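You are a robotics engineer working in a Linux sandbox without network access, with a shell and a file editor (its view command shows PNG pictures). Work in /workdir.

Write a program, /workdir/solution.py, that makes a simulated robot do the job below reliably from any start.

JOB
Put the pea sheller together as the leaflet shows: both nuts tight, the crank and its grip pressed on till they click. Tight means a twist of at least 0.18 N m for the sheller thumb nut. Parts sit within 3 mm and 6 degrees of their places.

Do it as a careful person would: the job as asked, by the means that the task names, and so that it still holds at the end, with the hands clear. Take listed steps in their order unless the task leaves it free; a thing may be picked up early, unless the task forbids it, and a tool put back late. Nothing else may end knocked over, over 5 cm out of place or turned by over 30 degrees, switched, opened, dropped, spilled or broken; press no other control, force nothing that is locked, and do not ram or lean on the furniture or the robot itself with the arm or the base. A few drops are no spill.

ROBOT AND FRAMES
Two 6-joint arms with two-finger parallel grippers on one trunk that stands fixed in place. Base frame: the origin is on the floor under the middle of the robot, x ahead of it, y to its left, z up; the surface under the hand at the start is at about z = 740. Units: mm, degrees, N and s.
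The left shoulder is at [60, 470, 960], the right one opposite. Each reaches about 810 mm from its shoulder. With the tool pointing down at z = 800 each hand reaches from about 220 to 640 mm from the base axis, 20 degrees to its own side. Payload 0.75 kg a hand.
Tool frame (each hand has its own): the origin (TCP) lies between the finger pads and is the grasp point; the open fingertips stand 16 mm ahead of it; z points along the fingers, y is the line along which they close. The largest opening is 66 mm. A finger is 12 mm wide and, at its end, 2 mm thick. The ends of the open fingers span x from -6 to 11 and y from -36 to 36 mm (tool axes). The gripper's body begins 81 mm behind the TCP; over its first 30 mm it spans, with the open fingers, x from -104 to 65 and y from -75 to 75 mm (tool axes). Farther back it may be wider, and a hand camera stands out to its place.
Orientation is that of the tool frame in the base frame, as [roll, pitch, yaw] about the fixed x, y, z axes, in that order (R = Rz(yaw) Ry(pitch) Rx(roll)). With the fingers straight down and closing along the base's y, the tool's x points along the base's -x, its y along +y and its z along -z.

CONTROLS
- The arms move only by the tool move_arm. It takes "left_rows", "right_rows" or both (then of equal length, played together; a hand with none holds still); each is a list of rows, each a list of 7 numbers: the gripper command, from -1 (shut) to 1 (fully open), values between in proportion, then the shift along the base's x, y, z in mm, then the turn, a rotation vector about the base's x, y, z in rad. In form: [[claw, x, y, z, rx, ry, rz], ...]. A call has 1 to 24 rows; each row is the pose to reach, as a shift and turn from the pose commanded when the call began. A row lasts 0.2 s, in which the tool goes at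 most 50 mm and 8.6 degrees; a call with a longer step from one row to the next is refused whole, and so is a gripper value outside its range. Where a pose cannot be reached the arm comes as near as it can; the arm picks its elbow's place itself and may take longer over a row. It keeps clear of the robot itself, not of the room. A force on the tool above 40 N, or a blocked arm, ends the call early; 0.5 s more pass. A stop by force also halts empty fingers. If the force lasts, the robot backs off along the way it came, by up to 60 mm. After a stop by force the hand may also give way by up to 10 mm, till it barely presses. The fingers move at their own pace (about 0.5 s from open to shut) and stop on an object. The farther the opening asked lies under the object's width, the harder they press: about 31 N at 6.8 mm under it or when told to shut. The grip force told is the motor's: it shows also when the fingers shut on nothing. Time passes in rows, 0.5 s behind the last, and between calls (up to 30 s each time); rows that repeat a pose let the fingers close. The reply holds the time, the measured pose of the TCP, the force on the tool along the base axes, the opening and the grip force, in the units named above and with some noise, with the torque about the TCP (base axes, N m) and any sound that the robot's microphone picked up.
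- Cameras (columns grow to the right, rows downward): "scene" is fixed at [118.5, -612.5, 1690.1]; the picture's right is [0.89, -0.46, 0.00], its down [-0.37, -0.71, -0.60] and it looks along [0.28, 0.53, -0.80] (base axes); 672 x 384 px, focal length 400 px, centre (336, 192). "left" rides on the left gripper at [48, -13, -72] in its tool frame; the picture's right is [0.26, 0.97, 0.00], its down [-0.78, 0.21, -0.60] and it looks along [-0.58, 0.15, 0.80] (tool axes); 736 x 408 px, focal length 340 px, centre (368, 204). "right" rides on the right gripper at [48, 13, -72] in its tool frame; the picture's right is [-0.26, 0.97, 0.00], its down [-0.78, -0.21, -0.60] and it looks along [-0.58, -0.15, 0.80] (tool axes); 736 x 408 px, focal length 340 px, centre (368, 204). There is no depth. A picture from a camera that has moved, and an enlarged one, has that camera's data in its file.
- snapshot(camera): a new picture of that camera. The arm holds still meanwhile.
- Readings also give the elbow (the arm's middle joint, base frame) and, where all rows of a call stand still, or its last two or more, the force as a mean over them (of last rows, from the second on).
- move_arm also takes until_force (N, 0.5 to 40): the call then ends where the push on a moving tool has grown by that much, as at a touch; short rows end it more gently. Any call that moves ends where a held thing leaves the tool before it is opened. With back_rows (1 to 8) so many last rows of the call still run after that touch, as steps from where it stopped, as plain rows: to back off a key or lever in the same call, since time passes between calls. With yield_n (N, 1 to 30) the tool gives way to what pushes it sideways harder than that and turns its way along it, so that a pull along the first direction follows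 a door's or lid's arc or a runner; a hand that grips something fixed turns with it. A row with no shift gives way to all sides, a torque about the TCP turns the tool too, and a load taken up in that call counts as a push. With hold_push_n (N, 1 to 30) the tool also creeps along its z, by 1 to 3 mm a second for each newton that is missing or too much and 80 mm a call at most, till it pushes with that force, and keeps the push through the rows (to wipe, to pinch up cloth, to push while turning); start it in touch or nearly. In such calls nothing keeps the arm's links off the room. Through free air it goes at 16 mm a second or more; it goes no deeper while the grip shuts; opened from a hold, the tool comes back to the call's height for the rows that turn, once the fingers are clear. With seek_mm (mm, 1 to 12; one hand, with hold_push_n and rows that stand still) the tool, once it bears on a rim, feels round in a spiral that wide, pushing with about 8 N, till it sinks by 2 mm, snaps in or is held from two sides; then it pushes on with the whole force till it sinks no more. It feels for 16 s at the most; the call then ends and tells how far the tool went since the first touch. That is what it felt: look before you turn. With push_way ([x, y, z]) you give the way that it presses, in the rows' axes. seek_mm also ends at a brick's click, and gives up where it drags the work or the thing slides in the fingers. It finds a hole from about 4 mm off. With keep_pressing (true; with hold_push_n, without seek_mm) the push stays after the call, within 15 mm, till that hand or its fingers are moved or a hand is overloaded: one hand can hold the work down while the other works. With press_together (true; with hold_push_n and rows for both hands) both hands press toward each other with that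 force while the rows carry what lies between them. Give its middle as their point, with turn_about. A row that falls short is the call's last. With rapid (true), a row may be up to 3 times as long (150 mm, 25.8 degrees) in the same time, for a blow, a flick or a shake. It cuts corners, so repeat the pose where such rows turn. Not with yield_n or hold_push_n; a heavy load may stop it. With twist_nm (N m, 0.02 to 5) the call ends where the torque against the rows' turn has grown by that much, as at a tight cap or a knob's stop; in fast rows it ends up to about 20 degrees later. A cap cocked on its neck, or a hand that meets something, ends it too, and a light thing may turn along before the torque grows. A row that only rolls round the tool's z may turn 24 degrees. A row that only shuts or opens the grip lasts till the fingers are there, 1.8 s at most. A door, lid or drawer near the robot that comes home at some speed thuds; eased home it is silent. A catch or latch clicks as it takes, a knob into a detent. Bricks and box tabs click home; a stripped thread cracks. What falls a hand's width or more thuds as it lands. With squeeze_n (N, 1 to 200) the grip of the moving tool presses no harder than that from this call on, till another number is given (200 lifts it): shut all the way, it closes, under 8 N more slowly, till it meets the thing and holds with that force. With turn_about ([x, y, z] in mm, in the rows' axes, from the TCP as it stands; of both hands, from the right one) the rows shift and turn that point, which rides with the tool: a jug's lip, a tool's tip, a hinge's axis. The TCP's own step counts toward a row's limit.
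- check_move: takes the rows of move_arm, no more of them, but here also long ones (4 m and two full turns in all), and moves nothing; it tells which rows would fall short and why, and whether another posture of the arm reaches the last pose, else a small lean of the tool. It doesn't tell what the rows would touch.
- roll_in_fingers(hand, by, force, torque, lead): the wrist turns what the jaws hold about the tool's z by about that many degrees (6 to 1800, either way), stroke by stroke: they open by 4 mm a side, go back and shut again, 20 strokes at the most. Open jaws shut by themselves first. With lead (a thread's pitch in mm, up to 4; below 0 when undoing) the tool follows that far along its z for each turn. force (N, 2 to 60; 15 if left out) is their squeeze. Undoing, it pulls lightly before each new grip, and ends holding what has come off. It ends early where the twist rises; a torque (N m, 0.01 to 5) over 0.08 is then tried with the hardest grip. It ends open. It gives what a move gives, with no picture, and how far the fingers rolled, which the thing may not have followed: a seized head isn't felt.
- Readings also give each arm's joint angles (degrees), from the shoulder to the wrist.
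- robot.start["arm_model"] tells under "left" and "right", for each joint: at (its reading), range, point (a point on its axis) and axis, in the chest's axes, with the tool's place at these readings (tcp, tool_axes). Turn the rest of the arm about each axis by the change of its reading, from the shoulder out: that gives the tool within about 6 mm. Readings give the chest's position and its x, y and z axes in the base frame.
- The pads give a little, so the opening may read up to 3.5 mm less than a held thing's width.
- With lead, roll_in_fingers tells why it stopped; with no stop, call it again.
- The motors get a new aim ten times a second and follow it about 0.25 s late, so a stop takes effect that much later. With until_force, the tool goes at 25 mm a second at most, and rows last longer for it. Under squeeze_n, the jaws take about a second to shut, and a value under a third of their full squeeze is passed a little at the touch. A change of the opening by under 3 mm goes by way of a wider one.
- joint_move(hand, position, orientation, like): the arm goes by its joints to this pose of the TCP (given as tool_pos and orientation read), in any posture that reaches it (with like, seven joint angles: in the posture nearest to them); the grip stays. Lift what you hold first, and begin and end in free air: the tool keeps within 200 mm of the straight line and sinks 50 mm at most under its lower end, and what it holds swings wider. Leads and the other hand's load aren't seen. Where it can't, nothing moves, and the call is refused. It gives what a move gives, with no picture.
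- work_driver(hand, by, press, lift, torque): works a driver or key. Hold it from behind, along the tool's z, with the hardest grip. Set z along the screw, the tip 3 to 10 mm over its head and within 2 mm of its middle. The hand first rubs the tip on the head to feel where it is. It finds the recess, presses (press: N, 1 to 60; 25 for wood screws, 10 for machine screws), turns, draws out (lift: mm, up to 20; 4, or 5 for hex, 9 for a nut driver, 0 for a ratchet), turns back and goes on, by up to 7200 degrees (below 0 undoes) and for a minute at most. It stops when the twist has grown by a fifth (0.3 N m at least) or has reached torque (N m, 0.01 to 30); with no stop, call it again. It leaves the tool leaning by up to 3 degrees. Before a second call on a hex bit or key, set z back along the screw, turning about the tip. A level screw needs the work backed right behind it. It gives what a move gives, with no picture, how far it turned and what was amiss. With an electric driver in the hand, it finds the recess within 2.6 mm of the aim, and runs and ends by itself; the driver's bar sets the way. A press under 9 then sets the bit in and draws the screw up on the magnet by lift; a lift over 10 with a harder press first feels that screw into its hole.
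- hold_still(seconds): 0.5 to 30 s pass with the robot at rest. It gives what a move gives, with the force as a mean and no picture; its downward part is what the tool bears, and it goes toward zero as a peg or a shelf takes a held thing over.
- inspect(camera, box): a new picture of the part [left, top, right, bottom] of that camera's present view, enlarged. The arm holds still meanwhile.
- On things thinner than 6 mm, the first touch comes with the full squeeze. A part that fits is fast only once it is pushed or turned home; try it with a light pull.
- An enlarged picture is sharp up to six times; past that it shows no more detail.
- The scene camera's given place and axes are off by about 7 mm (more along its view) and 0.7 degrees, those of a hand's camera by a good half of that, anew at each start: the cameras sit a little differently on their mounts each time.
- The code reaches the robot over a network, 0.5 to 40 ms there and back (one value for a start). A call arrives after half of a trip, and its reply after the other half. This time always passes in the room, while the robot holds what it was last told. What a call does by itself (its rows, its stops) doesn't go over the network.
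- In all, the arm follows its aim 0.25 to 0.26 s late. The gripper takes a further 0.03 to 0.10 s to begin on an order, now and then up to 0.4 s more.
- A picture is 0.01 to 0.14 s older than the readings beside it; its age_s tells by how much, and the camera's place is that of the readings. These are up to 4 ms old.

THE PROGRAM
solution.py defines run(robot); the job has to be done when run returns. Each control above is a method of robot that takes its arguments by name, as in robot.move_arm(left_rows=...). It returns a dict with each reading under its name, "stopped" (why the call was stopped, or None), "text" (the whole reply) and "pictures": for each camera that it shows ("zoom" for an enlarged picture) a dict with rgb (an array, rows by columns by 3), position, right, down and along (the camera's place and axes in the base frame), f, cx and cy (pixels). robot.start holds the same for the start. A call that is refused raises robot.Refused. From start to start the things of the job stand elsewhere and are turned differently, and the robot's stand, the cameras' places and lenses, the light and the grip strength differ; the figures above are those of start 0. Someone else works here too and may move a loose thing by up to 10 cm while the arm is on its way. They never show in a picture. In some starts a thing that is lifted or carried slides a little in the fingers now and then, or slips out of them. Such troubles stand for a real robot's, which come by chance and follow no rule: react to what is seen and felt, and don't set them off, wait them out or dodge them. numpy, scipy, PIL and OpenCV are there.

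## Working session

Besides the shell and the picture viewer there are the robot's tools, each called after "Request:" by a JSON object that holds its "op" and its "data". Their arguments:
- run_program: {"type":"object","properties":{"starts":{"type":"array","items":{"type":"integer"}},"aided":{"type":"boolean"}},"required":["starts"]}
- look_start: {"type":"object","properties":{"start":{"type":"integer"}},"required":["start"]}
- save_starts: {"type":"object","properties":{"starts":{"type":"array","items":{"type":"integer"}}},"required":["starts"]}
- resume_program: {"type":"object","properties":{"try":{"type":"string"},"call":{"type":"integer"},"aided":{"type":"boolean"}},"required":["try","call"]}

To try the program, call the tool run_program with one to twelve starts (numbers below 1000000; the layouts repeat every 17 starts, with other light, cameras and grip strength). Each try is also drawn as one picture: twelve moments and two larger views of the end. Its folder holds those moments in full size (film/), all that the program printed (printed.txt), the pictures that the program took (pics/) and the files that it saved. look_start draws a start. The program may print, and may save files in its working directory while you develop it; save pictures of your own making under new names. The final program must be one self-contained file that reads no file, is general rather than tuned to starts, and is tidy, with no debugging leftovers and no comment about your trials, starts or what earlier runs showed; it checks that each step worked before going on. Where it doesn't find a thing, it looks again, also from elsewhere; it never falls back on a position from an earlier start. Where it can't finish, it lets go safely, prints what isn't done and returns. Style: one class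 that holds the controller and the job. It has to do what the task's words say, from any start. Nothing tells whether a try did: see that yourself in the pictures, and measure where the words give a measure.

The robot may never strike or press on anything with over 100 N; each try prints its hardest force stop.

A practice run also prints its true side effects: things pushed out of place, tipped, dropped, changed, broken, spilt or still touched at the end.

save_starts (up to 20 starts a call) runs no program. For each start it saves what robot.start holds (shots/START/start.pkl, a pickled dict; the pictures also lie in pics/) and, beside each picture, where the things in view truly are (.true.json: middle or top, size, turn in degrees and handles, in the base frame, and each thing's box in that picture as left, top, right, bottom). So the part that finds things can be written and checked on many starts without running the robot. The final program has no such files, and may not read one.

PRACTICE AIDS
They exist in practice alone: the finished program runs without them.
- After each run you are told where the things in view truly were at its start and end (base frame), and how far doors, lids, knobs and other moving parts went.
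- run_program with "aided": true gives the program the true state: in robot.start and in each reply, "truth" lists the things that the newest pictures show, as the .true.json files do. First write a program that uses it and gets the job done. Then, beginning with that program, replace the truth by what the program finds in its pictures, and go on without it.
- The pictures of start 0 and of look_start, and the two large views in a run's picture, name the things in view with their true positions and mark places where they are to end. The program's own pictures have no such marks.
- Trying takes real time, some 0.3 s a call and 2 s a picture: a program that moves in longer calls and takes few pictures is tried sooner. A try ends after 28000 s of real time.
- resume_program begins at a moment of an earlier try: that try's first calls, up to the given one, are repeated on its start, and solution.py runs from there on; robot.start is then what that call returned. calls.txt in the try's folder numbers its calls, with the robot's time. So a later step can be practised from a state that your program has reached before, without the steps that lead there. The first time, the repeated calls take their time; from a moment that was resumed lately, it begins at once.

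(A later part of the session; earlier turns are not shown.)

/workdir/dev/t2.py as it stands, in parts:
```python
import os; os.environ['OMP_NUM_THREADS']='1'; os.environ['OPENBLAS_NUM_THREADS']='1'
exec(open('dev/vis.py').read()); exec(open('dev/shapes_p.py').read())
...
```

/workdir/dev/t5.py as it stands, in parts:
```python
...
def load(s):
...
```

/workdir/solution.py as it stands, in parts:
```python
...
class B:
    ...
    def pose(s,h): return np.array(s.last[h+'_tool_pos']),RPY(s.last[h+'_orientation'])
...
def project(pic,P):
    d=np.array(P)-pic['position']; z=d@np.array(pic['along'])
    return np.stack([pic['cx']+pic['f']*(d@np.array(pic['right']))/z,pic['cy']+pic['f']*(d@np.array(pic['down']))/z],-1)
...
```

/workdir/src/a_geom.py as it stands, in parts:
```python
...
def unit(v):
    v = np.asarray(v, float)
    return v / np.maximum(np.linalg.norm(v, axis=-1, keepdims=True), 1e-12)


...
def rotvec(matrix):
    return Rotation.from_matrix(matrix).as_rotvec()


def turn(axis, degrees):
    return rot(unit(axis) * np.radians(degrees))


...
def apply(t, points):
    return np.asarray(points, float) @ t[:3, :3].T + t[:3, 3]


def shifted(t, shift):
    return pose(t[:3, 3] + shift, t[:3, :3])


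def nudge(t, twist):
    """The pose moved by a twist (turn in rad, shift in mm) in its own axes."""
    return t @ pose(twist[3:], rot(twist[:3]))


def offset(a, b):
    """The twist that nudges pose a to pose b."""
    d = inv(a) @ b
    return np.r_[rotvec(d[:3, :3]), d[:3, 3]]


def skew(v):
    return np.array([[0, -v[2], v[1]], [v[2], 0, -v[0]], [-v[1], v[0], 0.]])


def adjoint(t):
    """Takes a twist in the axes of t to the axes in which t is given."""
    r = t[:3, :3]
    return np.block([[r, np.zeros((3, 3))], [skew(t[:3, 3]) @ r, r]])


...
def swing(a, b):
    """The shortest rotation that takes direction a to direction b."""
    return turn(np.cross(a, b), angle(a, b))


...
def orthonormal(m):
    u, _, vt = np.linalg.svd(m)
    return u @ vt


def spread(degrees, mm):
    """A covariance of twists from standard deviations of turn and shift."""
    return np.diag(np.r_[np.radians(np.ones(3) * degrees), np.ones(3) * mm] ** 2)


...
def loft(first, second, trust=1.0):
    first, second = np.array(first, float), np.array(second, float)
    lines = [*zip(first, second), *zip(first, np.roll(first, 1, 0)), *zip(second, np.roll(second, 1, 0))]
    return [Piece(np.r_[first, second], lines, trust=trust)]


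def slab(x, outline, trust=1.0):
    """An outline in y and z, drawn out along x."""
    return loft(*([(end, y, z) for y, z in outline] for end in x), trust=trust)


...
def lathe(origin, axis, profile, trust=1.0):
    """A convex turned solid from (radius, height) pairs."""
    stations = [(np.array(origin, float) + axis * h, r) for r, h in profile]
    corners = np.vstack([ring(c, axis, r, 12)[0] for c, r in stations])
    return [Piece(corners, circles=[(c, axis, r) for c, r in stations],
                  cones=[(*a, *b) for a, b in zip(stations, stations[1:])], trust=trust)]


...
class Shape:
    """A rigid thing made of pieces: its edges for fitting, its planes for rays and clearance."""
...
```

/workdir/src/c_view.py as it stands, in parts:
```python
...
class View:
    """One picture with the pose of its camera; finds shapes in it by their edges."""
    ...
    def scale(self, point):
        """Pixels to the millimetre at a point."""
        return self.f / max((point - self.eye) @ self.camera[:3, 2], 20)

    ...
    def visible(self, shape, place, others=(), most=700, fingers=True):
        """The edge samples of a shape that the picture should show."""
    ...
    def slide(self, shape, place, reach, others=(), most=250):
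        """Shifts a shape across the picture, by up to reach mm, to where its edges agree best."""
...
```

View /workdir/v/a.png

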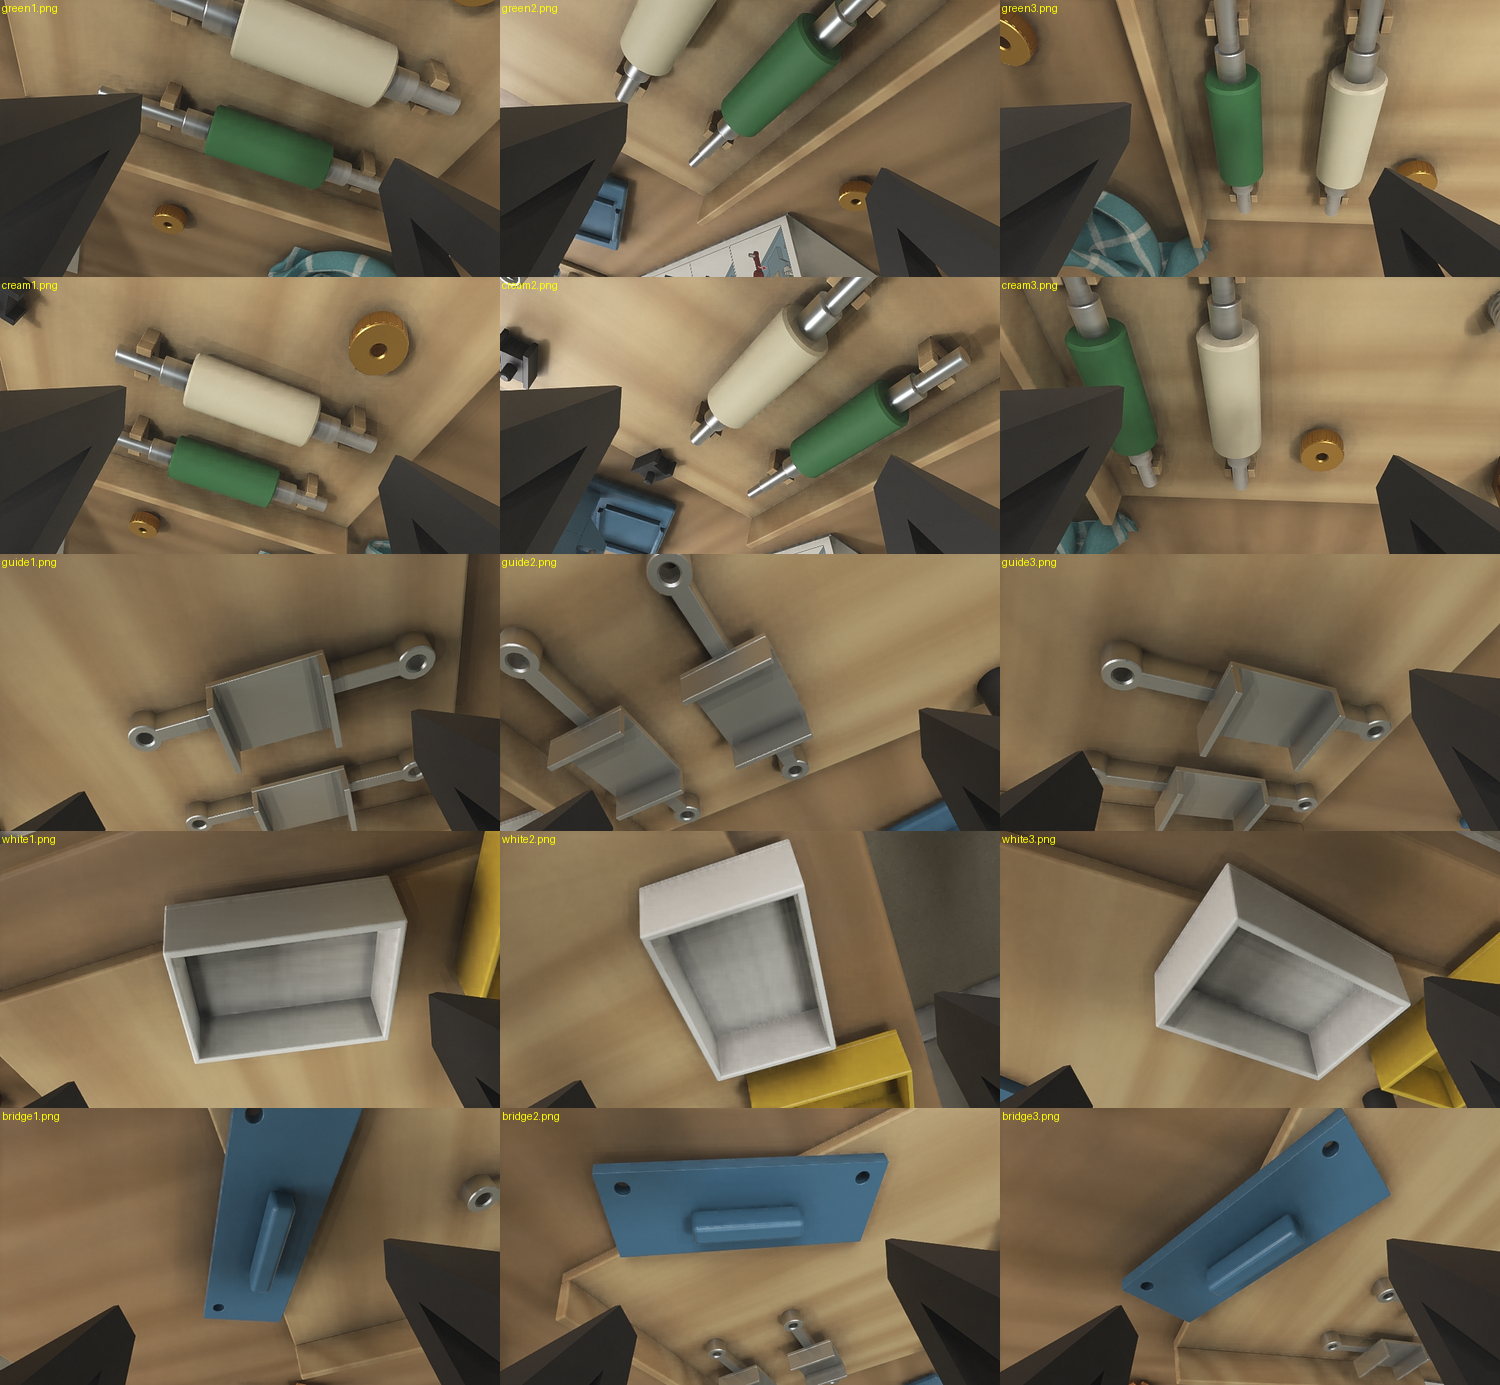

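View /workdir/v/b.png

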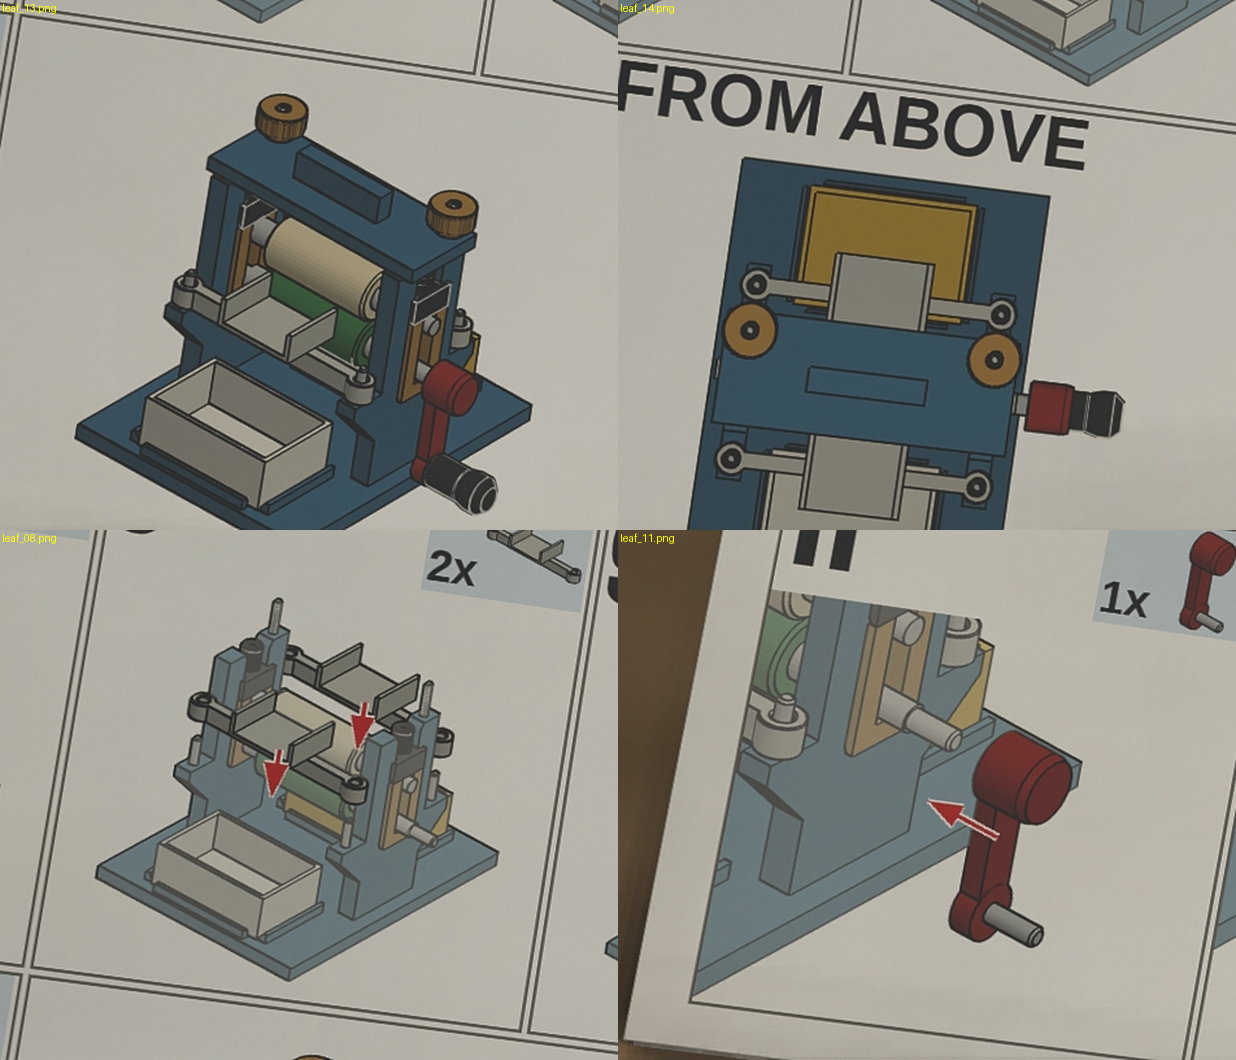

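```bash
cd /workdir && python3 - <<'E'
import pickle,numpy as np
s=pickle.load(open('shots/1/start.pkl','rb'))
print(s.keys())
p=s['pictures']['left']; print({k:v for k,v in p.items() if k!='rgb'})
print(s['text'][:1500])
import json; print(json.load(open('shots/1/pics/000_left.true.json')) if 0 else '')
E
ls shots/1 shots/1/pics; cat dev/e1.py; tail -30 runs/010_start12/printed.txt; head -5 runs/010_start12/calls.txt
```

```text
dict_keys(['stopped', 'text', 't', 'left_tool_pos', 'left_orientation', 'left_contact_force', 'left_moment', 'left_width', 'left_finger_force', 'left_joint angles', 'left_elbow', 'right_tool_pos', 'right_orientation', 'right_contact_force', 'right_moment', 'right_width', 'right_finger_force', 'right_joint angles', 'right_elbow', 'chest position', 'chest axes', 'pictures', 'arm_model'])
{'position': array([ 261.9,  161.5, 1176. ]), 'right': array([-0.256 ,  0.9666,  0.0094]), 'down': array([0.7809, 0.201 , 0.5914]), 'along': array([ 0.5697,  0.1588, -0.8063]), 'f': 340.2, 'cx': 368.0, 'cy': 204.0, 'age_s': 0.04}
t: 0.0
left_tool_pos: [308.5, 173.7, 1103.6]
left_orientation: [179.6, -0.4, 179.9]
left_contact_force: [-0.4, 0.5, 1.0]
left_moment: [0.03, 0.03, 0.02]
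left_width: 66.3
left_finger_force: 0.0
left_joint angles: [49.9, 6.5, 0.0, 73.5, 0.1, 100.6, 49.9]
left_elbow: [121.8, 399.8, 1250.9]
right_tool_pos: [321.0, -149.7, 1020.5]
right_orientation: [-179.6, -0.4, -179.9]
right_contact_force: [0.4, -0.4, 0.5]
right_moment: [-0.01, 0.05, 0.0]
right_width: 66.0
right_finger_force: 0.1
right_joint angles: [50.8, 11.0, 0.0, 83.4, 0.1, 86.2, 50.6]
right_elbow: [132.1, -379.9, 1243.5]
chest position: [-0.0, -0.1, 960.0]
chest axes: [[1.0, 0.0, 0.0], [0.0, 1.0, 0.0], [0.0, 0.0, 1.0]]

shots/1:
pics
start.pkl

shots/1/pics:
000_left.json
000_left.png
000_left.true.json
000_right.json
000_right.png
000_right.true.json
000_scene.json
000_scene.png
000_scene.true.json
def run(robot):
    np.set_printoptions(precision=2,suppress=True,linewidth=200)
    b=B(robot); h='left'; out=open('o.txt','w')
    b.go('right',[330,-330,1050]); b.go('left',[330,330,1050])
    q0=np.array([20,25,65,15,75,-50.]); p,R=fk(h,q0)
    b.last=robot.joint_move(hand=h,position=list(p),orientation=list(Rot.from_matrix(R).as_euler('xyz',degrees=True))); b.cmd[h]=(p,R)
    for j,st,pre in ((0,.04,1),(1,.06,2),(1,-.06,-3),(2,.06,2),(4,.08,1.5),(3,.08,1.5)):
        q0[j]+=pre; b.go(h,*fk(h,q0),hold=2); Q=[ik(h,*b.pose(h))[0]]; F=[]; PP=[b.pose(h)[0]]
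        for k in range(16):
            q0[j]+=st; b.go(h,*fk(h,q0)); Q.append(ik(h,*b.pose(h))[0]); PP.append(b.pose(h)[0])
        Q=np.array(Q); print('J',j,st,(Q-Q[0])[1:,j],'others',np.ptp(Q,axis=0),file=out)
        print('   dist',np.linalg.norm(np.array(PP)-PP[0],axis=1)[1:],file=out)
    # slow ramps of all joints
    for rep in range(6):
        d=np.array([1,1,1,1,1,1])*(1 if rep<3 else -1)*1.5
        p0,R0=b.cmd[h]; rows=[]
        for k in range(8):
            p,R=fk(h,q0+d*(k+1)/8); rows.append([1]+list(p-p0)+list(rv(R@R0.T)))
        q0+=d; b.last=robot.move_arm(left_rows=rows); b.cmd[h]=(p,R); e=q0-ik(h,*b.pose(h))[0]
        b.last=robot.hold_still(seconds=1); print('ramp',e,q0-ik(h,*b.pose(h))[0],file=out)
    # dither
    for rep in range(6):
        q0+=np.array([1,1,1,1,1,1])*(1 if rep%2 else -1)*3; b.go(h,*fk(h,q0))
        p0,R0=b.cmd[h]; rows=[]
        for k in range(16):
            p,R=fk(h,q0+np.array([.5,2.,1.2,.7,.7,.7])*(-1)**k*(1-(k+1)/16)); rows.append([1]+list(p-p0)+list(rv(R@R0.T)))
        b.last=robot.move_arm(left_rows=rows); print('dither',q0-ik(h,*b.pose(h))[0],b.pose(h)[0]-p0,file=out)
    out.close()
1 1.6 s move_arm
2 3.3 s move_arm
3 5.0 s joint_move
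4 6.2 s move_arm
5 6.9 s move_arm
```

```bash
mkdir -p /workdir/dev && cd /workdir && cat > src/d_kin.py <<'E'

# ---------------------------------------------------------------- arms

LINKS = np.array([(0, 0, 0), (59.5, 0, 300), (0, 0, 200), (0, 0, 100), (0, 0, 105), (0, 0, 94.8)])
AXES = np.array([Z, Y, Y, Z, Y, Z])
LOWEST = np.array([-170, -95, 9, -168, -98, -169.])
HIGHEST = np.array([170, 64, 165, 168, 119, 169.])
LAG_FORWARD = np.array([0.15, -0.1, 0.2, 0.35, 0.3, 0.2])
LAG_BACKWARD = np.array([-0.15, -2.3, -0.9, -0.15, -0.35, -0.2])
FINEST_STEP = np.array([0.02, 0.06, 0.05, 0.08, 0.07, 0.12])
OPENING = 66.0


def wrapped(degrees):
    return (degrees + 180) % 360 - 180


class Arm:
    """The geometry of one arm and what is known about its state; angles are in degrees."""

    def __init__(self, name, start):
        self.name = name
        self.side = 1 if name == "left" else -1
        self.signs = np.where(AXES[:, 2] > 0, -self.side, 1)
        self.shoulder = np.array(start["chest position"]) + (60, 470 * self.side, 0)
        self.offsets = np.zeros(6)
        self.told_mount = inv(self.told_tool(start)) @ self.told_camera(start["pictures"][name])
        self.mount = self.told_mount
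        self.read(start)
        self.aim = self.told_joints + (0, -0.6, -0.1, 0, 0, 0)
        self.lag_backward = LAG_BACKWARD.copy()
        self.claw = 1.0
        self.load = None
        self.hold = None

    def told_tool(self, reply):
        rotation = Rotation.from_euler("xyz", reply[self.name + "_orientation"], degrees=True)
        return pose(reply[self.name + "_tool_pos"], rotation.as_matrix())

    @staticmethod
    def told_camera(picture):
        axes = np.array([picture["right"], picture["down"], picture["along"]]).T
        return pose(picture["position"], orthonormal(axes))

    def read(self, reply):
        self.told_joints = np.delete(reply[self.name + "_joint angles"], 2) * self.signs
        self.match(self.told_tool(reply))
        self.width = reply[self.name + "_width"]
        self.force = np.array(reply[self.name + "_contact_force"])

    def match(self, told_tool):
        """Refines the rounded joint readings by the finer reading of the tool's pose."""
        weights = np.r_[1500, 1500, 1500, 15, 15, 15]
        for _ in range(2):
            jacobian = self.jacobian(self.told_joints) * weights[:, None]
            gap = offset(self.forward(self.told_joints), told_tool) * weights
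            self.told_joints = self.told_joints + np.linalg.solve(jacobian.T @ jacobian + np.eye(6), jacobian.T @ gap)

    @property
    def joints(self):
        return self.told_joints + self.offsets

    @property
    def tool(self):
        return self.forward(self.joints)

    def chain(self, joints):
        """The pose of the far end of each link."""
        joints = np.radians(joints)
        result, current = [], pose(self.shoulder)
        for j, (axis, link) in enumerate(zip(AXES, LINKS)):
            k = skew(axis)
            a = joints[..., j, None, None]
            step = np.zeros(joints.shape[:-1] + (4, 4))
            step[..., :3, :3] = np.eye(3) + np.sin(a) * k + (1 - np.cos(a)) * (k @ k)
            step[..., :3, 3], step[..., 3, 3] = step[..., :3, :3] @ link, 1
            current = current @ step
            result.append(current)
        return result

    def forward(self, joints):
        return self.chain(joints)[-1]

    def jacobian(self, joints):
        """The twist of the tool, in its own axes, for a degree of each joint."""
        chain = self.chain(joints)
        back = inv(chain[-1])
        columns = [adjoint(back @ end @ pose(-link))[:, :3] @ axis for end, axis, link in zip(chain, AXES, LINKS)]
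        return np.radians(np.array(columns).T)

    def inverse(self, tools, twist=0.0):
        """Joint angles for tool poses, with the forearm rolled nearest to twist; NaN if out of reach."""
        upper, bend = np.hypot(*LINKS[1, ::2]), np.arctan2(*LINKS[1, ::2])
        fore, hand = LINKS[2:4, 2].sum(), LINKS[4:, 2].sum()
        wrist = tools[..., :3, 3] - hand * tools[..., :3, 2] - self.shoulder
        span, out = np.linalg.norm(wrist, axis=-1), np.hypot(wrist[..., 0], wrist[..., 1])
        with np.errstate(invalid="ignore"):
            elbow = np.arccos((span ** 2 - upper ** 2 - fore ** 2) / (2 * upper * fore)) + bend
            lean = np.arccos((span ** 2 + upper ** 2 - fore ** 2) / (2 * upper * span))
        waist, lift = np.arctan2(wrist[..., 1], wrist[..., 0]), np.arctan2(out, wrist[..., 2]) - lean - bend
        joints = np.zeros(span.shape + (6,))
        joints[..., :3] = np.degrees(np.stack([waist, lift, elbow], -1))
        m = np.swapaxes(self.chain(joints)[2][..., :3, :3], -1, -2) @ tools[..., :3, :3]
        roll = np.degrees(np.arctan2(m[..., 1, 2], m[..., 0, 2]))
        flip = np.abs(wrapped(roll - twist)) > 90
        joints[..., 3] = wrapped(roll + 180 * flip)
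        joints[..., 4] = np.degrees(np.arccos(np.clip(m[..., 2, 2], -1, 1))) * (1 - 2 * flip)
        joints[..., 5] = wrapped(np.degrees(np.arctan2(m[..., 2, 1], -m[..., 2, 0])) + 180 * flip)
        return joints

    @staticmethod
    def slack(joints):
        """Degrees to the nearest limit, the stretched elbow included; below zero if out of reach."""
        room = np.minimum(joints - LOWEST, HIGHEST - joints).min(-1)
        return np.nan_to_num(np.minimum(room, joints[..., 2] - 27), nan=-99)

    def trace(self, tools, first):
        """The joint angles along tool poses, going on from first; None if they can't be followed."""
        path, previous = [], first
        for tool in tools:
            joints = self.inverse(tool, previous[3])
            if self.slack(joints) < -4 or np.abs(joints - previous).max() > 25:
                return None
            path.append(joints)
            previous = joints
        return np.array(path)

E
cat > src/b_shapes.py <<'E'

# ---------------------------------------------------------------- the things

def frame_shape():
    pieces = box((-78, 78), (-102, 102), (0, 10), 0.4)
    for side in (-1, 1):
        x = (side * 62 - 5.8, side * 62 + 5.8)
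        pieces += box(x, (-28.9, 28.9), (10, 59.3))
        pieces += lathe((side * 62, 20, 0), Z, [(3, 140.2), (3, 162.5), (1.2, 165)])
        for end in (-1, 1):
            pieces += box(x, (end * 11.15, end * 28.9), (59.3, 140.2))
            pieces += slab(x, [(end * 28.9, 39.5), (end * 52, 61.5), (end * 52, 69.4), (end * 28.9, 69.4)])
            pieces += lathe((side * 62, end * 42, 0), Z, [(2.9, 69.4), (2.9, 87.5), (1.2, 89.5)])
            pieces += box((side * 44.5, side * 48), (end * 36, end * 92), (10, 15.6), 0.6)
            pieces += box((-36, 36), (end * (64 + side * 31), end * (64 + side * 34.6)), (10, 15.6), 0.6)
    return Shape(pieces, 3.0)


def finger_shape(width):
    """The two fingers in the tool's axes."""
    pieces = []
    for side in (-1, 1):
        def cut(z, x0, x1):
            inner, outer = (side * (width / 2 - 0.34 + slope * (15 - z)) for slope in (0.0975, 0.408))
            return [(x0, inner, z), (x1, inner, z), (x1, outer + side * 0.05, z), (x0, outer + side * 0.05, z)]
        tip, front, rear = (loft(cut(15, -0.5, 9.8), cut(-2.4, -6.6, 13.5)),
                            loft(cut(-2.4, 3.3, 13.5), cut(-30, 8.9, 19.4)),
                            loft(cut(-2.4, -6.6, 3.3), cut(-30, -16.2, -6.3)))
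        tip[0].lines, front[0].lines, rear[0].lines = tip[0].lines[:8], front[0].lines[:4], rear[0].lines[:4]
        root = loft(cut(-30, -16.2, 19.4), cut(-60, -26, 29))
        root[0].lines = []
        pieces += tip + front + rear + root
    return Shape(pieces, 1.5)


FRAME = frame_shape()

E
cat > src/e_arm.py <<'E'

# ---------------------------------------------------------------- the controller and the job

class Setback(Exception):
    """A step did not go as planned."""


class PeaSheller:
    """Moves the arms, keeps track of the things on the table, and does the job."""

    def __init__(self, robot):
        self.robot = robot
        self.arms = [Arm(name, robot.start) for name in ("left", "right")]
        self.frame = None
        each_arm = np.r_[1, 0.5, 0.8, 2, 2, 3, np.radians([0.4, 0.4, 0.4]), 3, 3, 3]
        self.doubt = np.diag(np.r_[each_arm, each_arm, np.zeros(6)] ** 2)
        self.reply = robot.start

    # ------------------------------------------------------------ moving

    def call(self, control, **arguments):
        self.reply = getattr(self.robot, control)(**arguments)
        for arm in self.arms:
            arm.read(self.reply)
        return self.reply

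    def follow(self, arm, path, pace=1.0, free=True, **options):
        """Runs along joint positions, leading each joint by its friction; False if the robot stopped.

        In free air, what a joint falls short by is taken as a lesson about its aim."""
        stuck, aims, way = arm.told_joints, [arm.aim], np.zeros(6)
        for joints in np.atleast_2d(path) - arm.offsets:
            moving = np.abs(joints - stuck) > FINEST_STEP
            way = np.where(moving, np.sign(joints - stuck), way)
            aims.append(np.where(moving, joints + np.where(way > 0, LAG_FORWARD, arm.lag_backward), aims[-1]))
            stuck = np.where(moving, joints, stuck)
        if not self.play(arm, np.array(aims), pace, **options):
            return False
        if free:
            if way[1] < 0:
                arm.lag_backward[1] = np.clip(arm.aim[1] - arm.told_joints[1], -4, -0.8)
            lag = np.where(way > 0, LAG_FORWARD, arm.lag_backward)
            arm.aim = np.where(way != 0, arm.told_joints + lag, arm.aim)
        return True

    def play(self, arm, aims, pace=1.0, **options):
        """Sends a path of joint aims as rows of even length."""
        tools = arm.forward(aims)
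        cosines = (np.einsum("nij,nij->n", tools[1:, :3, :3], tools[:-1, :3, :3]) - 1) / 2
        effort = np.max([np.linalg.norm(np.diff(tools[:, :3, 3], axis=0), axis=1) / 45,
                         np.degrees(np.arccos(np.clip(cosines, -1, 1))) / 7.8,
                         np.abs(np.diff(aims, axis=0)).max(1) / 9], axis=0)
        done = np.r_[0, np.cumsum(effort + 1e-9)]
        marks = np.linspace(0, done[-1], 1 + int(np.ceil(done[-1] / pace)))[1:]
        steps = np.array([np.interp(marks, done, column) for column in aims.T]).T
        for chunk in np.array_split(steps, int(np.ceil(len(steps) / 24))):
            origin = arm.forward(arm.aim)
            rows = [[arm.claw, *(tool[:3, 3] - origin[:3, 3]), *rotvec(tool[:3, :3] @ origin[:3, :3].T)]
                    for tool in arm.forward(chunk)]
            self.call("move_arm", **{arm.name + "_rows": rows}, **options)
            arm.aim = chunk[-1]
            if self.reply["stopped"]:
                self.forget_aim(arm)
                return False
        return True

    @staticmethod
    def forget_aim(arm):
        arm.aim = arm.told_joints.copy()

    @staticmethod
    def between(start, end, step=8.0):
        """Poses on the straight way from one pose to another."""
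        shift, twist = end[:3, 3] - start[:3, 3], rotvec(end[:3, :3] @ start[:3, :3].T)
        count = 1 + int(max(np.linalg.norm(shift) / step, np.degrees(np.linalg.norm(twist)) / 2.5))
        return [pose(start[:3, 3] + s * shift, rot(s * twist) @ start[:3, :3]) for s in np.linspace(0, 1, count + 1)[1:]]

    @staticmethod
    def sweep(*corners):
        """Joint positions on the way through the given ones."""
        return np.vstack([np.linspace(a, b, 2 + int(np.abs(b - a).max() / 2))[1:] for a, b in zip(corners, corners[1:])])

    def straight(self, arm, tool, pace=1.0, free=True, **options):
        path = arm.trace(self.between(arm.tool, tool), arm.joints)
        if path is None:
            raise Setback("the arm can't follow a straight way")
        return self.follow(arm, path, pace, free, **options)

    def fingers(self, arm, width, **options):
        arm.claw = float(np.clip(2 * width / OPENING - 1, -1, 1))
        self.call("move_arm", **{arm.name + "_rows": [[arm.claw, 0, 0, 0, 0, 0, 0]]}, **options)

    # ------------------------------------------------------------ looking

    def look(self, arm, point=None, field=None):
        """A picture from a hand; with point and field, enlarged to show that many mm round the point."""
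        if point is None:
            picture = self.robot.snapshot(camera=arm.name)["pictures"][arm.name]
        else:
            whole = View(self.robot.start["pictures"][arm.name], arm.tool @ arm.mount)
            half = whole.size / 2 * np.clip(field * whole.scale(point) / whole.size[1], 1 / 6, 1)
            middle = np.clip(whole.project(point), half, whole.size - half)
            corners = [int(round(v)) for v in (*(middle - half), *(middle + half))]
            picture = self.robot.inspect(camera=arm.name, box=corners)["pictures"]["zoom"]
        return self.view(arm, picture)

    def view(self, arm, picture):
        arm.match(arm.told_camera(picture) @ inv(arm.told_mount))
        view = View(picture, arm.tool @ arm.mount)
        view.fingers = [(finger_shape(round(arm.width, 1)), arm.tool)]
        return view

    def learn(self, sensitivity, noise, belief, fit):
        """Kalman update of joint offsets, camera mounts and the frame's pose from one fit."""
        expected = sensitivity @ self.doubt @ sensitivity.T + noise
        gain = self.doubt @ sensitivity.T @ np.linalg.inv(expected)
        change = gain @ offset(belief, fit.pose)
        self.doubt -= gain @ (expected - np.linalg.inv(fit.information + np.linalg.inv(expected))) @ gain.T
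        self.doubt = (self.doubt + self.doubt.T) / 2
        for arm, own in zip(self.arms, change[:24].reshape(2, 12)):
            arm.offsets = arm.offsets + own[:6]
            arm.mount = nudge(arm.mount, own[6:])
        if self.frame is not None:
            self.frame = nudge(self.frame, change[24:])

    def calibrate_mount(self, arm, view):
        """Finds where the camera really sits on the hand, from the fingers in its picture."""
        shape, tool = view.fingers[0]
        sensitivity = np.zeros((6, 30))
        first = 12 * self.arms.index(arm)
        sensitivity[:, first + 6:first + 12] = -adjoint(arm.mount)
        noise = spread(0.2, 0.25)
        covariance = sensitivity @ self.doubt @ sensitivity.T + noise
        fits = [view.fit(shape, shifted(tool, shift), covariance, prior=tool, reach=4, rounds=12, fingers=False)
                for shift in np.r_[np.zeros((1, 3)), 3.5 * np.eye(3), -3.5 * np.eye(3)]]
        best = max(fits, key=lambda fit: fit.score)
        if best.score > 0.3:
            self.learn(sensitivity, noise, tool, best)
        return best

    def sight_frame(self, arm, view, others=(), least=0.42):
        """Fits the frame in a picture and learns from it; gives its pose as that picture has it."""
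        from_camera = -adjoint(inv(self.frame) @ view.camera)
        sensitivity = np.zeros((6, 30))
        first = 12 * self.arms.index(arm)
        sensitivity[:, first:first + 6] = from_camera @ adjoint(inv(arm.mount)) @ arm.jacobian(arm.joints)
        sensitivity[:, first + 6:first + 12] = from_camera
        sensitivity[:, 24:] = np.eye(6)
        noise = from_camera @ spread(0.1, 0.3) @ from_camera.T
        covariance = sensitivity @ self.doubt @ sensitivity.T + noise
        reach = 3 * np.sqrt(np.trace(covariance[3:, 3:]))
        guess = self.frame if reach < 3 else view.slide(FRAME, self.frame, reach, others)[0]
        fit = view.fit(FRAME, guess, covariance, others, self.frame, *((2.5, 9) if reach < 8 else (9, 18)))
        if fit.score >= least:
            self.learn(sensitivity, noise, self.frame, fit)
        return fit

    def doubt_frame(self, degrees, mm):
        """The frame may have slid on the table."""
        self.doubt[26:29, 26:29] += np.diag([np.radians(degrees), mm, mm]) ** 2

    def viewpoint(self, arm, point, direction, distance, roll, pixel=(368, 130)):
        """The tool pose from which the camera sees a point along a direction, at that pixel."""
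        ray = unit(np.r_[(np.array(pixel) - (368, 204)) / 340, 1])
        level = turn(Z, roll) @ np.diag([-1., 1, -1]) @ arm.mount[:3, :3]
        return pose(point - unit(direction) * distance, swing(level @ ray, direction) @ level) @ inv(arm.mount)
E
cat > build.py <<'E'
import sys,glob
src=''.join(open(f).read() for f in sorted(glob.glob('/workdir/src/*.py')))
for f in sys.argv[1:]: src+='\n\n'+open(f).read()
open('/workdir/solution.py','w').write(src); compile(src,'s','exec'); print(src.count('\n'),'lines')
E
cat > dev/vis.py <<'E'
import os; os.environ['OMP_NUM_THREADS']='1'
import pickle,sys,json,glob,time
for _f in sorted(glob.glob('/workdir/src/*.py'))[:1]: pass
exec(compile(''.join(open(f).read() for f in sorted(glob.glob('/workdir/src/*.py'))),'/workdir/solution.py','exec'))
np.set_printoptions(precision=2,suppress=True,linewidth=170)
from PIL import Image
def campose(p): return pose(p['position'],orthonormal(np.array([p['right'],p['down'],p['along']]).T))
def mkview(p): return View(p,campose(p))
def draw(v,items,others=(),sc=1,flip=True,crop=None,txt=None,gain=1):
    im=cv2.resize(np.clip(v.rgb*float(gain),0,255).astype(np.uint8),None,fx=sc,fy=sc,interpolation=cv2.INTER_CUBIC if sc>=1 else cv2.INTER_AREA).copy()
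    cols=[(255,0,0),(0,255,0),(255,255,0),(255,0,255),(0,255,255)]
    for k,(s,T) in enumerate(items):
        P,t,w=v.visible(s,T,[o for o in list(others)+list(items) if o[1] is not T],most=5000,fingers=False)
        for u in v.project(apply(T,P)): cv2.circle(im,tuple((((u+.5)*sc-.5)*16).astype(int)),12,cols[k%5],-1,cv2.LINE_AA,4)
    if crop is not None:
        s,T=items[0]; c=(v.project(apply(T,s.centre))*sc).astype(int); im=cv2.getRectSubPix(im,crop,(float(np.clip(c[0],crop[0]/2,max(crop[0]/2,im.shape[1]-crop[0]/2))),float(np.clip(c[1],crop[1]/2,max(crop[1]/2,im.shape[0]-crop[1]/2)))))
    if flip: im=im[::-1,::-1].copy()
    if txt: cv2.putText(im,txt,(3,14),0,0.5,(255,255,255),1,cv2.LINE_AA)
    return im
def sheet(ims,nc,out='/workdir/v/a.png'):
    h=max(i.shape[0] for i in ims); w=max(i.shape[1] for i in ims)
    M=np.zeros((h*((len(ims)+nc-1)//nc),w*nc,3),np.uint8)
    for k,i in enumerate(ims): M[k//nc*h:k//nc*h+i.shape[0],k%nc*w:k%nc*w+i.shape[1]]=i
    Image.fromarray(M).save(out)
class FakeRobot:
    def __init__(s,n): s.start=pickle.load(open(f'/workdir/shots/{n}/start.pkl','rb'))
E
cat > dev/t7.py <<'E'
exec(open('dev/vis.py').read())
ims=[]
for n in range(17):
    j=PeaSheller(FakeRobot(n))
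    for a in j.arms:
        v=j.view(a,j.robot.start['pictures'][a.name]); t=time.time(); f=j.calibrate_mount(a,v)
        nom=np.array([48,-13*a.side,-72])
        print(n,a.name,round(f.score,2),f.count,offset(a.told_mount,a.mount)*[57,57,57,1,1,1],'told',a.told_mount[:3,3],'est',a.mount[:3,3],round(time.time()-t,2))
        if n in(3,5,8): ims.append(draw(v,[(v.fingers[0][0],f.pose)],flip=False,gain=2))
sheet(ims,2)
E
python3 dev/t7.py
```

```text
0 left 0.67 283 [ 0.06  0.17 -0.48 -2.01 -1.61 -3.03] told [ 49.53 -11.17 -71.77] est [ 52.01 -13.91 -73.25] 0.17
0 right 0.72 294 [-0.13  0.01  0.25 -1.04 -1.64 -1.88] told [ 48.72  12.27 -73.67] est [ 51.34  11.89 -74.2 ] 0.17
1 left 0.72 296 [-0.38 -0.35 -0.16 -1.58  1.48 -1.26] told [ 47.08 -11.78 -72.16] est [ 46.25 -13.19 -74.05] 0.17
1 right 0.7 283 [ 0.15 -0.32  0.29  0.8  -3.32  3.13] told [ 48.69  12.88 -72.85] est [ 49.26  13.86 -68.37] 0.16
2 left 0.74 296 [-0.   -0.01  0.03 -4.63 -0.99  0.82] told [ 48.81 -10.93 -71.8 ] est [ 47.92 -15.48 -70.55] 0.19
2 right 0.72 283 [-0.04 -0.1   0.25 -1.82 -1.89 -1.27] told [ 48.36  12.7  -73.72] est [ 51.03  11.52 -73.6 ] 0.18
3 left 0.4 296 [-0.12  0.06 -0.25 -1.86 -3.27 -3.32] told [ 45.36 -12.27 -69.5 ] est [ 49.34 -15.25 -70.22] 0.19
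3 right 0.69 280 [ 0.05 -0.14 -0.09 -4.48 -0.97 -4.21] told [ 48.66  13.25 -73.26] est [ 52.99   9.77 -76.07] 0.16
4 left 0.67 291 [-0.16  0.34 -0.22  3.42  1.35  0.91] told [ 47.55 -11.33 -71.77] est [ 46.86  -7.61 -71.84] 0.17
4 right 0.67 293 [ 0.12 -0.19  0.13 -0.78 -2.49 -4.48] told [ 48.74  12.99 -73.67] est [ 53.46  13.43 -75.77] 0.17
5 left 0.71 296 [-0.34  0.01 -0.05 -3.49 -0.58  1.37] told [ 49.71 -11.26 -71.67] est [ 48.47 -14.54 -70.22] 0.17
5 right 0.66 285 [-0.04 -0.2   0.25  3.73 -1.58  5.82] told [ 48.59  12.47 -73.75] est [ 45.52  15.52 -68.14] 0.16
6 left 0.71 282 [ 0.14  0.17 -0.2  -0.48 -2.39 -5.66] told [ 47.71 -11.31 -71.73] est [ 52.7  -13.13 -74.85] 0.17
6 right 0.68 292 [-0.15  0.12  0.42  1.12 -2.28 11.91] told [ 48.52  12.57 -73.47] est [ 43.13  12.3  -62.55] 0.18
7 left 0.68 284 [ 0.06 -0.02 -0.18 -3.66  0.6   1.12] told [ 47.61 -11.66 -71.69] est [ 45.56 -14.9  -71.15] 0.17
7 right 0.47 283 [-0.17  0.24 -0.46  0.94  0.19  9.89] told [ 48.56  13.18 -73.23] est [ 42.47  12.55 -65.42] 0.17
8 left 0.66 279 [-0.21  0.25 -0.21  5.51 -1.33  0.79] told [ 46.8  -13.   -71.86] est [ 48.79  -7.82 -70.43] 0.17
8 right 0.69 281 [-0.25 -0.42  0.01 -3.54 -2.38  0.22] told [ 48.07  13.04 -73.65] est [ 50.7   10.08 -72.05] 0.17
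9 left 0.48 295 [ 0.14  0.14 -0.28 -1.61 -4.9  -1.27] told [ 47.38 -11.66 -71.78] est [ 51.49 -14.41 -69.86] 0.18
9 right 0.72 294 [ 0.07 -0.33  0.15  1.3  -1.31 -5.93] told [ 48.51  12.86 -73.58] est [ 52.62  15.28 -77.56] 0.18
10 left 0.7 283 [-0.07  0.25 -0.52  1.02 -0.95 -1.1 ] told [ 47.33 -12.32 -71.95] est [ 48.96 -11.7  -72.26] 0.17
10 right 0.75 295 [-0.12 -0.11  0.03  0.44 -0.14 -2.58] told [ 48.49  13.08 -73.35] est [ 49.98  13.93 -75.34] 0.17
11 left 0.69 294 [-0.01 -0.26  0.17  1.92 -0.99  7.81] told [ 48.05 -14.51 -71.83] est [ 44.82 -11.66 -64.97] 0.2
11 right 0.73 286 [-0.1   0.01  0.31  5.35 -2.71  5.29] told [ 47.82  12.87 -73.38] est [ 45.51  17.8  -67.52] 0.17
12 left 0.7 295 [-0.02  0.09 -0.57 -0.63 -2.   -0.56] told [ 48.9  -11.55 -71.99] est [ 50.61 -12.65 -71.25] 0.18
12 right 0.72 293 [-0.03 -0.26 -0.22 -2.65  1.13  0.39] told [ 48.49  12.63 -73.29] est [ 48.07   9.77 -73.65] 0.19
13 left 0.74 284 [-0.04  0.13 -0.39 -2.87  1.44 -1.21] told [ 48.36 -11.53 -71.97] est [ 47.2  -14.19 -73.8 ] 0.16
13 right 0.4 284 [ 0.15 -0.07  0.56  0.59 -7.19  6.05] told [ 48.68  12.69 -73.24] est [ 50.62  13.81 -64.09] 0.16
14 left 0.67 297 [ 0.03  0.   -0.13 -1.98  5.07  5.38] told [ 49.78 -13.3  -71.83] est [ 42.23 -13.34 -70.55] 0.17
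14 right 0.73 284 [ 0.14  0.04 -0.07  0.12 -0.39  2.29] told [ 48.24  12.2  -73.58] est [ 47.19  12.04 -71.51] 0.12
15 left 0.7 282 [  0.11   0.29  -0.38   0.64  -1.3  -10.4 ] told [ 48.   -14.45 -71.72] est [ 55.19 -15.69 -79.27] 0.16
15 right 0.38 293 [-0.06  0.08 -0.28 -2.59 -3.97  0.36] told [ 48.04  12.9  -73.35] est [ 51.57  11.16 -70.68] 0.19
16 left 0.7 284 [-0.12  0.13 -0.11 -1.03 -0.28  0.25] told [ 49.2  -14.23 -71.54] est [ 49.01 -15.24 -71.17] 0.2
16 right 0.73 296 [-0.03  0.16  0.27  3.1  -1.12  6.59] told [ 48.14  12.59 -73.57] est [ 44.41  14.8  -67.61] 0.18
```

```bash
cd /workdir && cat > dev/t8.py <<'E'
exec(open('dev/vis.py').read())
for s in (12,29):
  data=pickle.load(open(f'runs/008_start{s}/cal.pkl','rb'))
  if isinstance(data,tuple): data=data[0]
  for d in data:
    h=d['h']; L=d['last']; rd=pose(L[h+'_tool_pos'],Rotation.from_euler('xyz',L[h+'_orientation'],degrees=True).as_matrix())
    M=inv(rd)@campose(d['pic']); print(s,h,M[:3,3],np.degrees(rotvec(M[:3,:3])),L[h+'_orientation'])
E
python3 dev/t8.py | head -50; cat dev/t3.py
```

```text
12 left [ 48.82 -14.2  -72.12] [-31.14 -23.97  72.4 ] [159.8, 2.6, 58.3]
12 left [ 49.35 -14.14 -71.89] [-31.17 -24.02  72.33] [172.5, 10.1, 65.5]
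12 left [ 49.57 -13.65 -71.87] [-31.11 -24.02  72.35] [178.6, 0.7, 81.2]
12 left [ 49.8  -13.6  -72.34] [-31.09 -23.93  72.38] [177.7, 22.2, 96.2]
12 left [ 49.42 -13.59 -72.17] [-31.1  -23.98  72.34] [167.8, 10.9, 85.2]
12 left [ 49.62 -13.81 -72.15] [-31.03 -24.    72.37] [164.7, 6.3, 82.5]
12 left [ 49.56 -13.76 -72.11] [-31.11 -23.99  72.37] [168.7, 4.2, 88.3]
12 left [ 49.69 -12.67 -71.59] [-31.06 -23.99  72.42] [-178.9, 0.6, 122.3]
12 left [ 49.9  -12.83 -72.61] [-31.04 -23.99  72.4 ] [163.6, 16.1, 117.9]
12 left [ 49.64 -12.39 -71.61] [-31.15 -23.94  72.39] [-179.9, 1.4, 140.4]
12 left [ 48.49 -11.25 -73.02] [-31.15 -23.97  72.38] [-128.5, -13.2, -159.3]
12 left [ 49.63 -11.91 -72.26] [-31.09 -23.9   72.36] [-167.2, 9.6, 158.8]
12 left [ 49.64 -12.01 -72.15] [-31.13 -23.95  72.42] [174.1, 23.1, 154.8]
12 left [ 49.05 -11.63 -72.56] [-31.18 -23.93  72.41] [-162.7, 21.1, 178.3]
12 left [ 48.35 -11.38 -72.2 ] [-31.18 -23.88  72.45] [-164.8, 3.9, -147.7]
12 left [ 48.36 -11.25 -72.87] [-31.18 -23.86  72.39] [-141.7, 23.3, -149.8]
12 left [ 49.73 -12.61 -72.37] [-31.13 -23.98  72.35] [-178.9, 14.7, 134.9]
12 left [ 49.83 -12.32 -71.98] [-31.1  -23.98  72.41] [-178.9, 14.7, 134.9]
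12 left [ 49.92 -12.54 -72.03] [-31.07 -23.98  72.38] [-178.8, 13.7, 135.0]
12 left [ 49.89 -12.18 -72.18] [-31.06 -24.01  72.4 ] [-178.9, 13.2, 134.9]
12 left [ 49.81 -12.19 -72.  ] [-31.1  -23.91  72.38] [-178.8, 14.3, 135.0]
12 left [ 49.84 -12.01 -72.25] [-31.06 -23.98  72.41] [-179.0, 13.6, 135.0]
12 left [ 50.07 -12.65 -72.27] [-31.07 -23.91  72.42] [-179.0, 14.7, 135.0]
12 right [ 48.49  13.01 -73.26] [-25.74 -33.31 100.83] [-171.3, -6.1, -62.1]
12 right [ 48.28  12.68 -73.33] [-25.78 -33.36 100.82] [-166.9, 2.7, -64.7]
12 right [ 48.01  13.14 -73.6 ] [-25.72 -33.34 100.86] [172.3, 33.0, -116.7]
12 right [ 48.44  12.8  -73.43] [-25.72 -33.29 100.83] [-157.5, -0.9, -70.9]
12 right [ 48.6   12.78 -73.27] [-25.75 -33.28 100.81] [-160.1, 4.0, -80.2]
12 right [ 48.28  12.71 -73.21] [-25.7  -33.33 100.82] [173.5, 19.1, -119.8]
12 right [ 48.35  12.65 -73.51] [-25.69 -33.33 100.81] [-172.1, 15.3, -122.6]
12 right [ 48.4   13.17 -73.47] [-25.63 -33.29 100.84] [169.8, 19.5, -144.5]
12 right [ 48.63  12.56 -73.51] [-25.72 -33.25 100.79] [-175.8, 18.6, -134.4]
12 right [ 48.49  12.64 -73.46] [-25.66 -33.35 100.79] [172.3, 3.6, -151.7]
12 right [ 48.84  12.84 -73.18] [-25.65 -33.35 100.86] [140.0, -22.2, 155.2]
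12 right [ 47.97  12.9  -73.5 ] [-25.59 -33.28 100.83] [137.8, 7.1, 161.7]
12 right [ 48.17  13.38 -73.46] [-25.68 -33.32 100.81] [149.9, 26.8, -177.5]
12 right [ 48.44  12.71 -73.36] [-25.65 -33.34 100.83] [176.5, 20.3, 176.2]
12 right [ 48.31  12.34 -73.66] [-25.67 -33.3  100.76] [177.8, 25.7, 179.7]
12 right [ 48.19  12.94 -73.52] [-25.59 -33.32 100.79] [165.7, 23.3, 162.9]
29 left [ 47.89 -11.38 -71.08] [-31.15 -23.87  72.51] [160.2, 2.7, 58.3]
29 left [ 47.92 -11.17 -71.54] [-31.22 -23.89  72.5 ] [172.5, 9.8, 65.6]
29 left [ 47.45 -11.38 -71.52] [-31.25 -23.91  72.47] [178.6, 0.5, 81.3]
29 left [ 47.05 -11.98 -71.17] [-31.23 -23.83  72.5 ] [177.7, 22.3, 96.0]
29 left [ 47.44 -11.81 -71.22] [-31.21 -23.88  72.44] [167.5, 10.8, 85.2]
29 left [ 47.4  -11.99 -71.23] [-31.27 -23.85  72.42] [164.8, 6.3, 82.5]
29 left [ 47.22 -11.57 -71.35] [-31.21 -23.92  72.44] [168.6, 4.0, 88.2]
29 left [ 46.67 -12.36 -71.71] [-31.22 -23.95  72.38] [-179.0, 0.5, 122.2]
29 left [ 46.81 -12.93 -71.42] [-31.2  -23.95  72.44] [163.9, 16.1, 118.1]
29 left [ 46.61 -13.08 -71.66] [-31.23 -23.92  72.43] [180.0, 1.4, 140.7]
29 left [ 47.62 -13.34 -70.63] [-31.18 -24.07  72.5 ] [-128.5, -13.3, -159.2]
exec(open('dev/vis.py').read())
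from scipy.optimize import least_squares
out=pickle.load(open('dev/cal_fit.pkl','rb'))
def chain(h,q):
    s=-1 if h=='left' else 1
    T=pose([60,-470*s,960]); F=[]
    for ax,l,a in zip((s*Z,Y,Y,s*Z,Y,s*Z),((0,0,0),(59.5,0,300),(0,0,200),(0,0,100),(0,0,105),(0,0,94.8)),q):
        T=T@spin(ax,a); F.append((T[:3,3],T[:3,:3]@ax)); T=T@pose(l)
    return T,F
def grav(h,q):
    T,F=chain(h,q); ms=[(0.9,(F[1][0]+F[2][0])/2,1),(0.6,F[3][0],2),(0.3,F[4][0],3),(0.9,apply(T,[-10,0,-110]),5)]
    return np.array([sum(ax@np.cross(c-o,[0,0,-9.81*m])/1000 for m,c,k in ms if k>=j) for j,(o,ax) in enumerate(F)])
for k,L in out.items():
    h=k[1]; L=[d for d in L if d['score']>.45]
    G=[grav(h,d['q']) for d in L]
    print(k,len(L),'fk err',np.mean([offset(chain(h,d['q'])[0],d['tool']) for d in L],0)*[57,57,57,1,1,1])
    for name,mask in (('off+cam+base',[1]*6+[1]*6+[0]*4+[1]*6+[0]*4),('+grav',[1]*6+[1]*6+[1]*4+[1]*6+[0]*4),('+lash',[1]*6+[1]*6+[1]*4+[1]*6+[1]*4)):
        mask=np.array(mask)
        def res(x):
            x=x*mask; r=[]
            for d,g in zip(L,G):
                q=d['q']+x[:6]; q[1:5]+=x[12:16]*g[1:5]+x[22:26]*np.tanh(g[1:5]/.05)
                T=pose([60,-470*(1 if h=='right' else -1),960]); B=T@pose(x[19:22],rot(np.radians(x[16:19])))@inv(T)
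                C=B@chain(h,q)[0]@inv(chain(h,d['q'])[0])@d['tool']@nudge(inv(d['tool'])@d['C'],np.r_[np.radians(x[6:9]),x[9:12]])
                Fr=pose([485,25,800]); r.append(offset(inv(C)@Fr,inv(d['Ct'])@Fr)*[57/.15,57/.15,57/.15,2,2,2])
            return np.r_[np.ravel(r),x/np.r_[[2]*6,[.5]*3,[4]*3,[1]*4,[.3]*3,[1]*3,[1]*4]]
        s=least_squares(res,np.zeros(26),loss='soft_l1'); r=s.fun[:-26].reshape(-1,6)*[.15,.15,.15,.5,.5,.5]; x=s.x*mask
        print('  ',name,'rms',r.std(0),'\n      off',x[:6],'cam',x[6:12],'grav',x[12:16],'base',x[16:22],'lash',x[22:])
```

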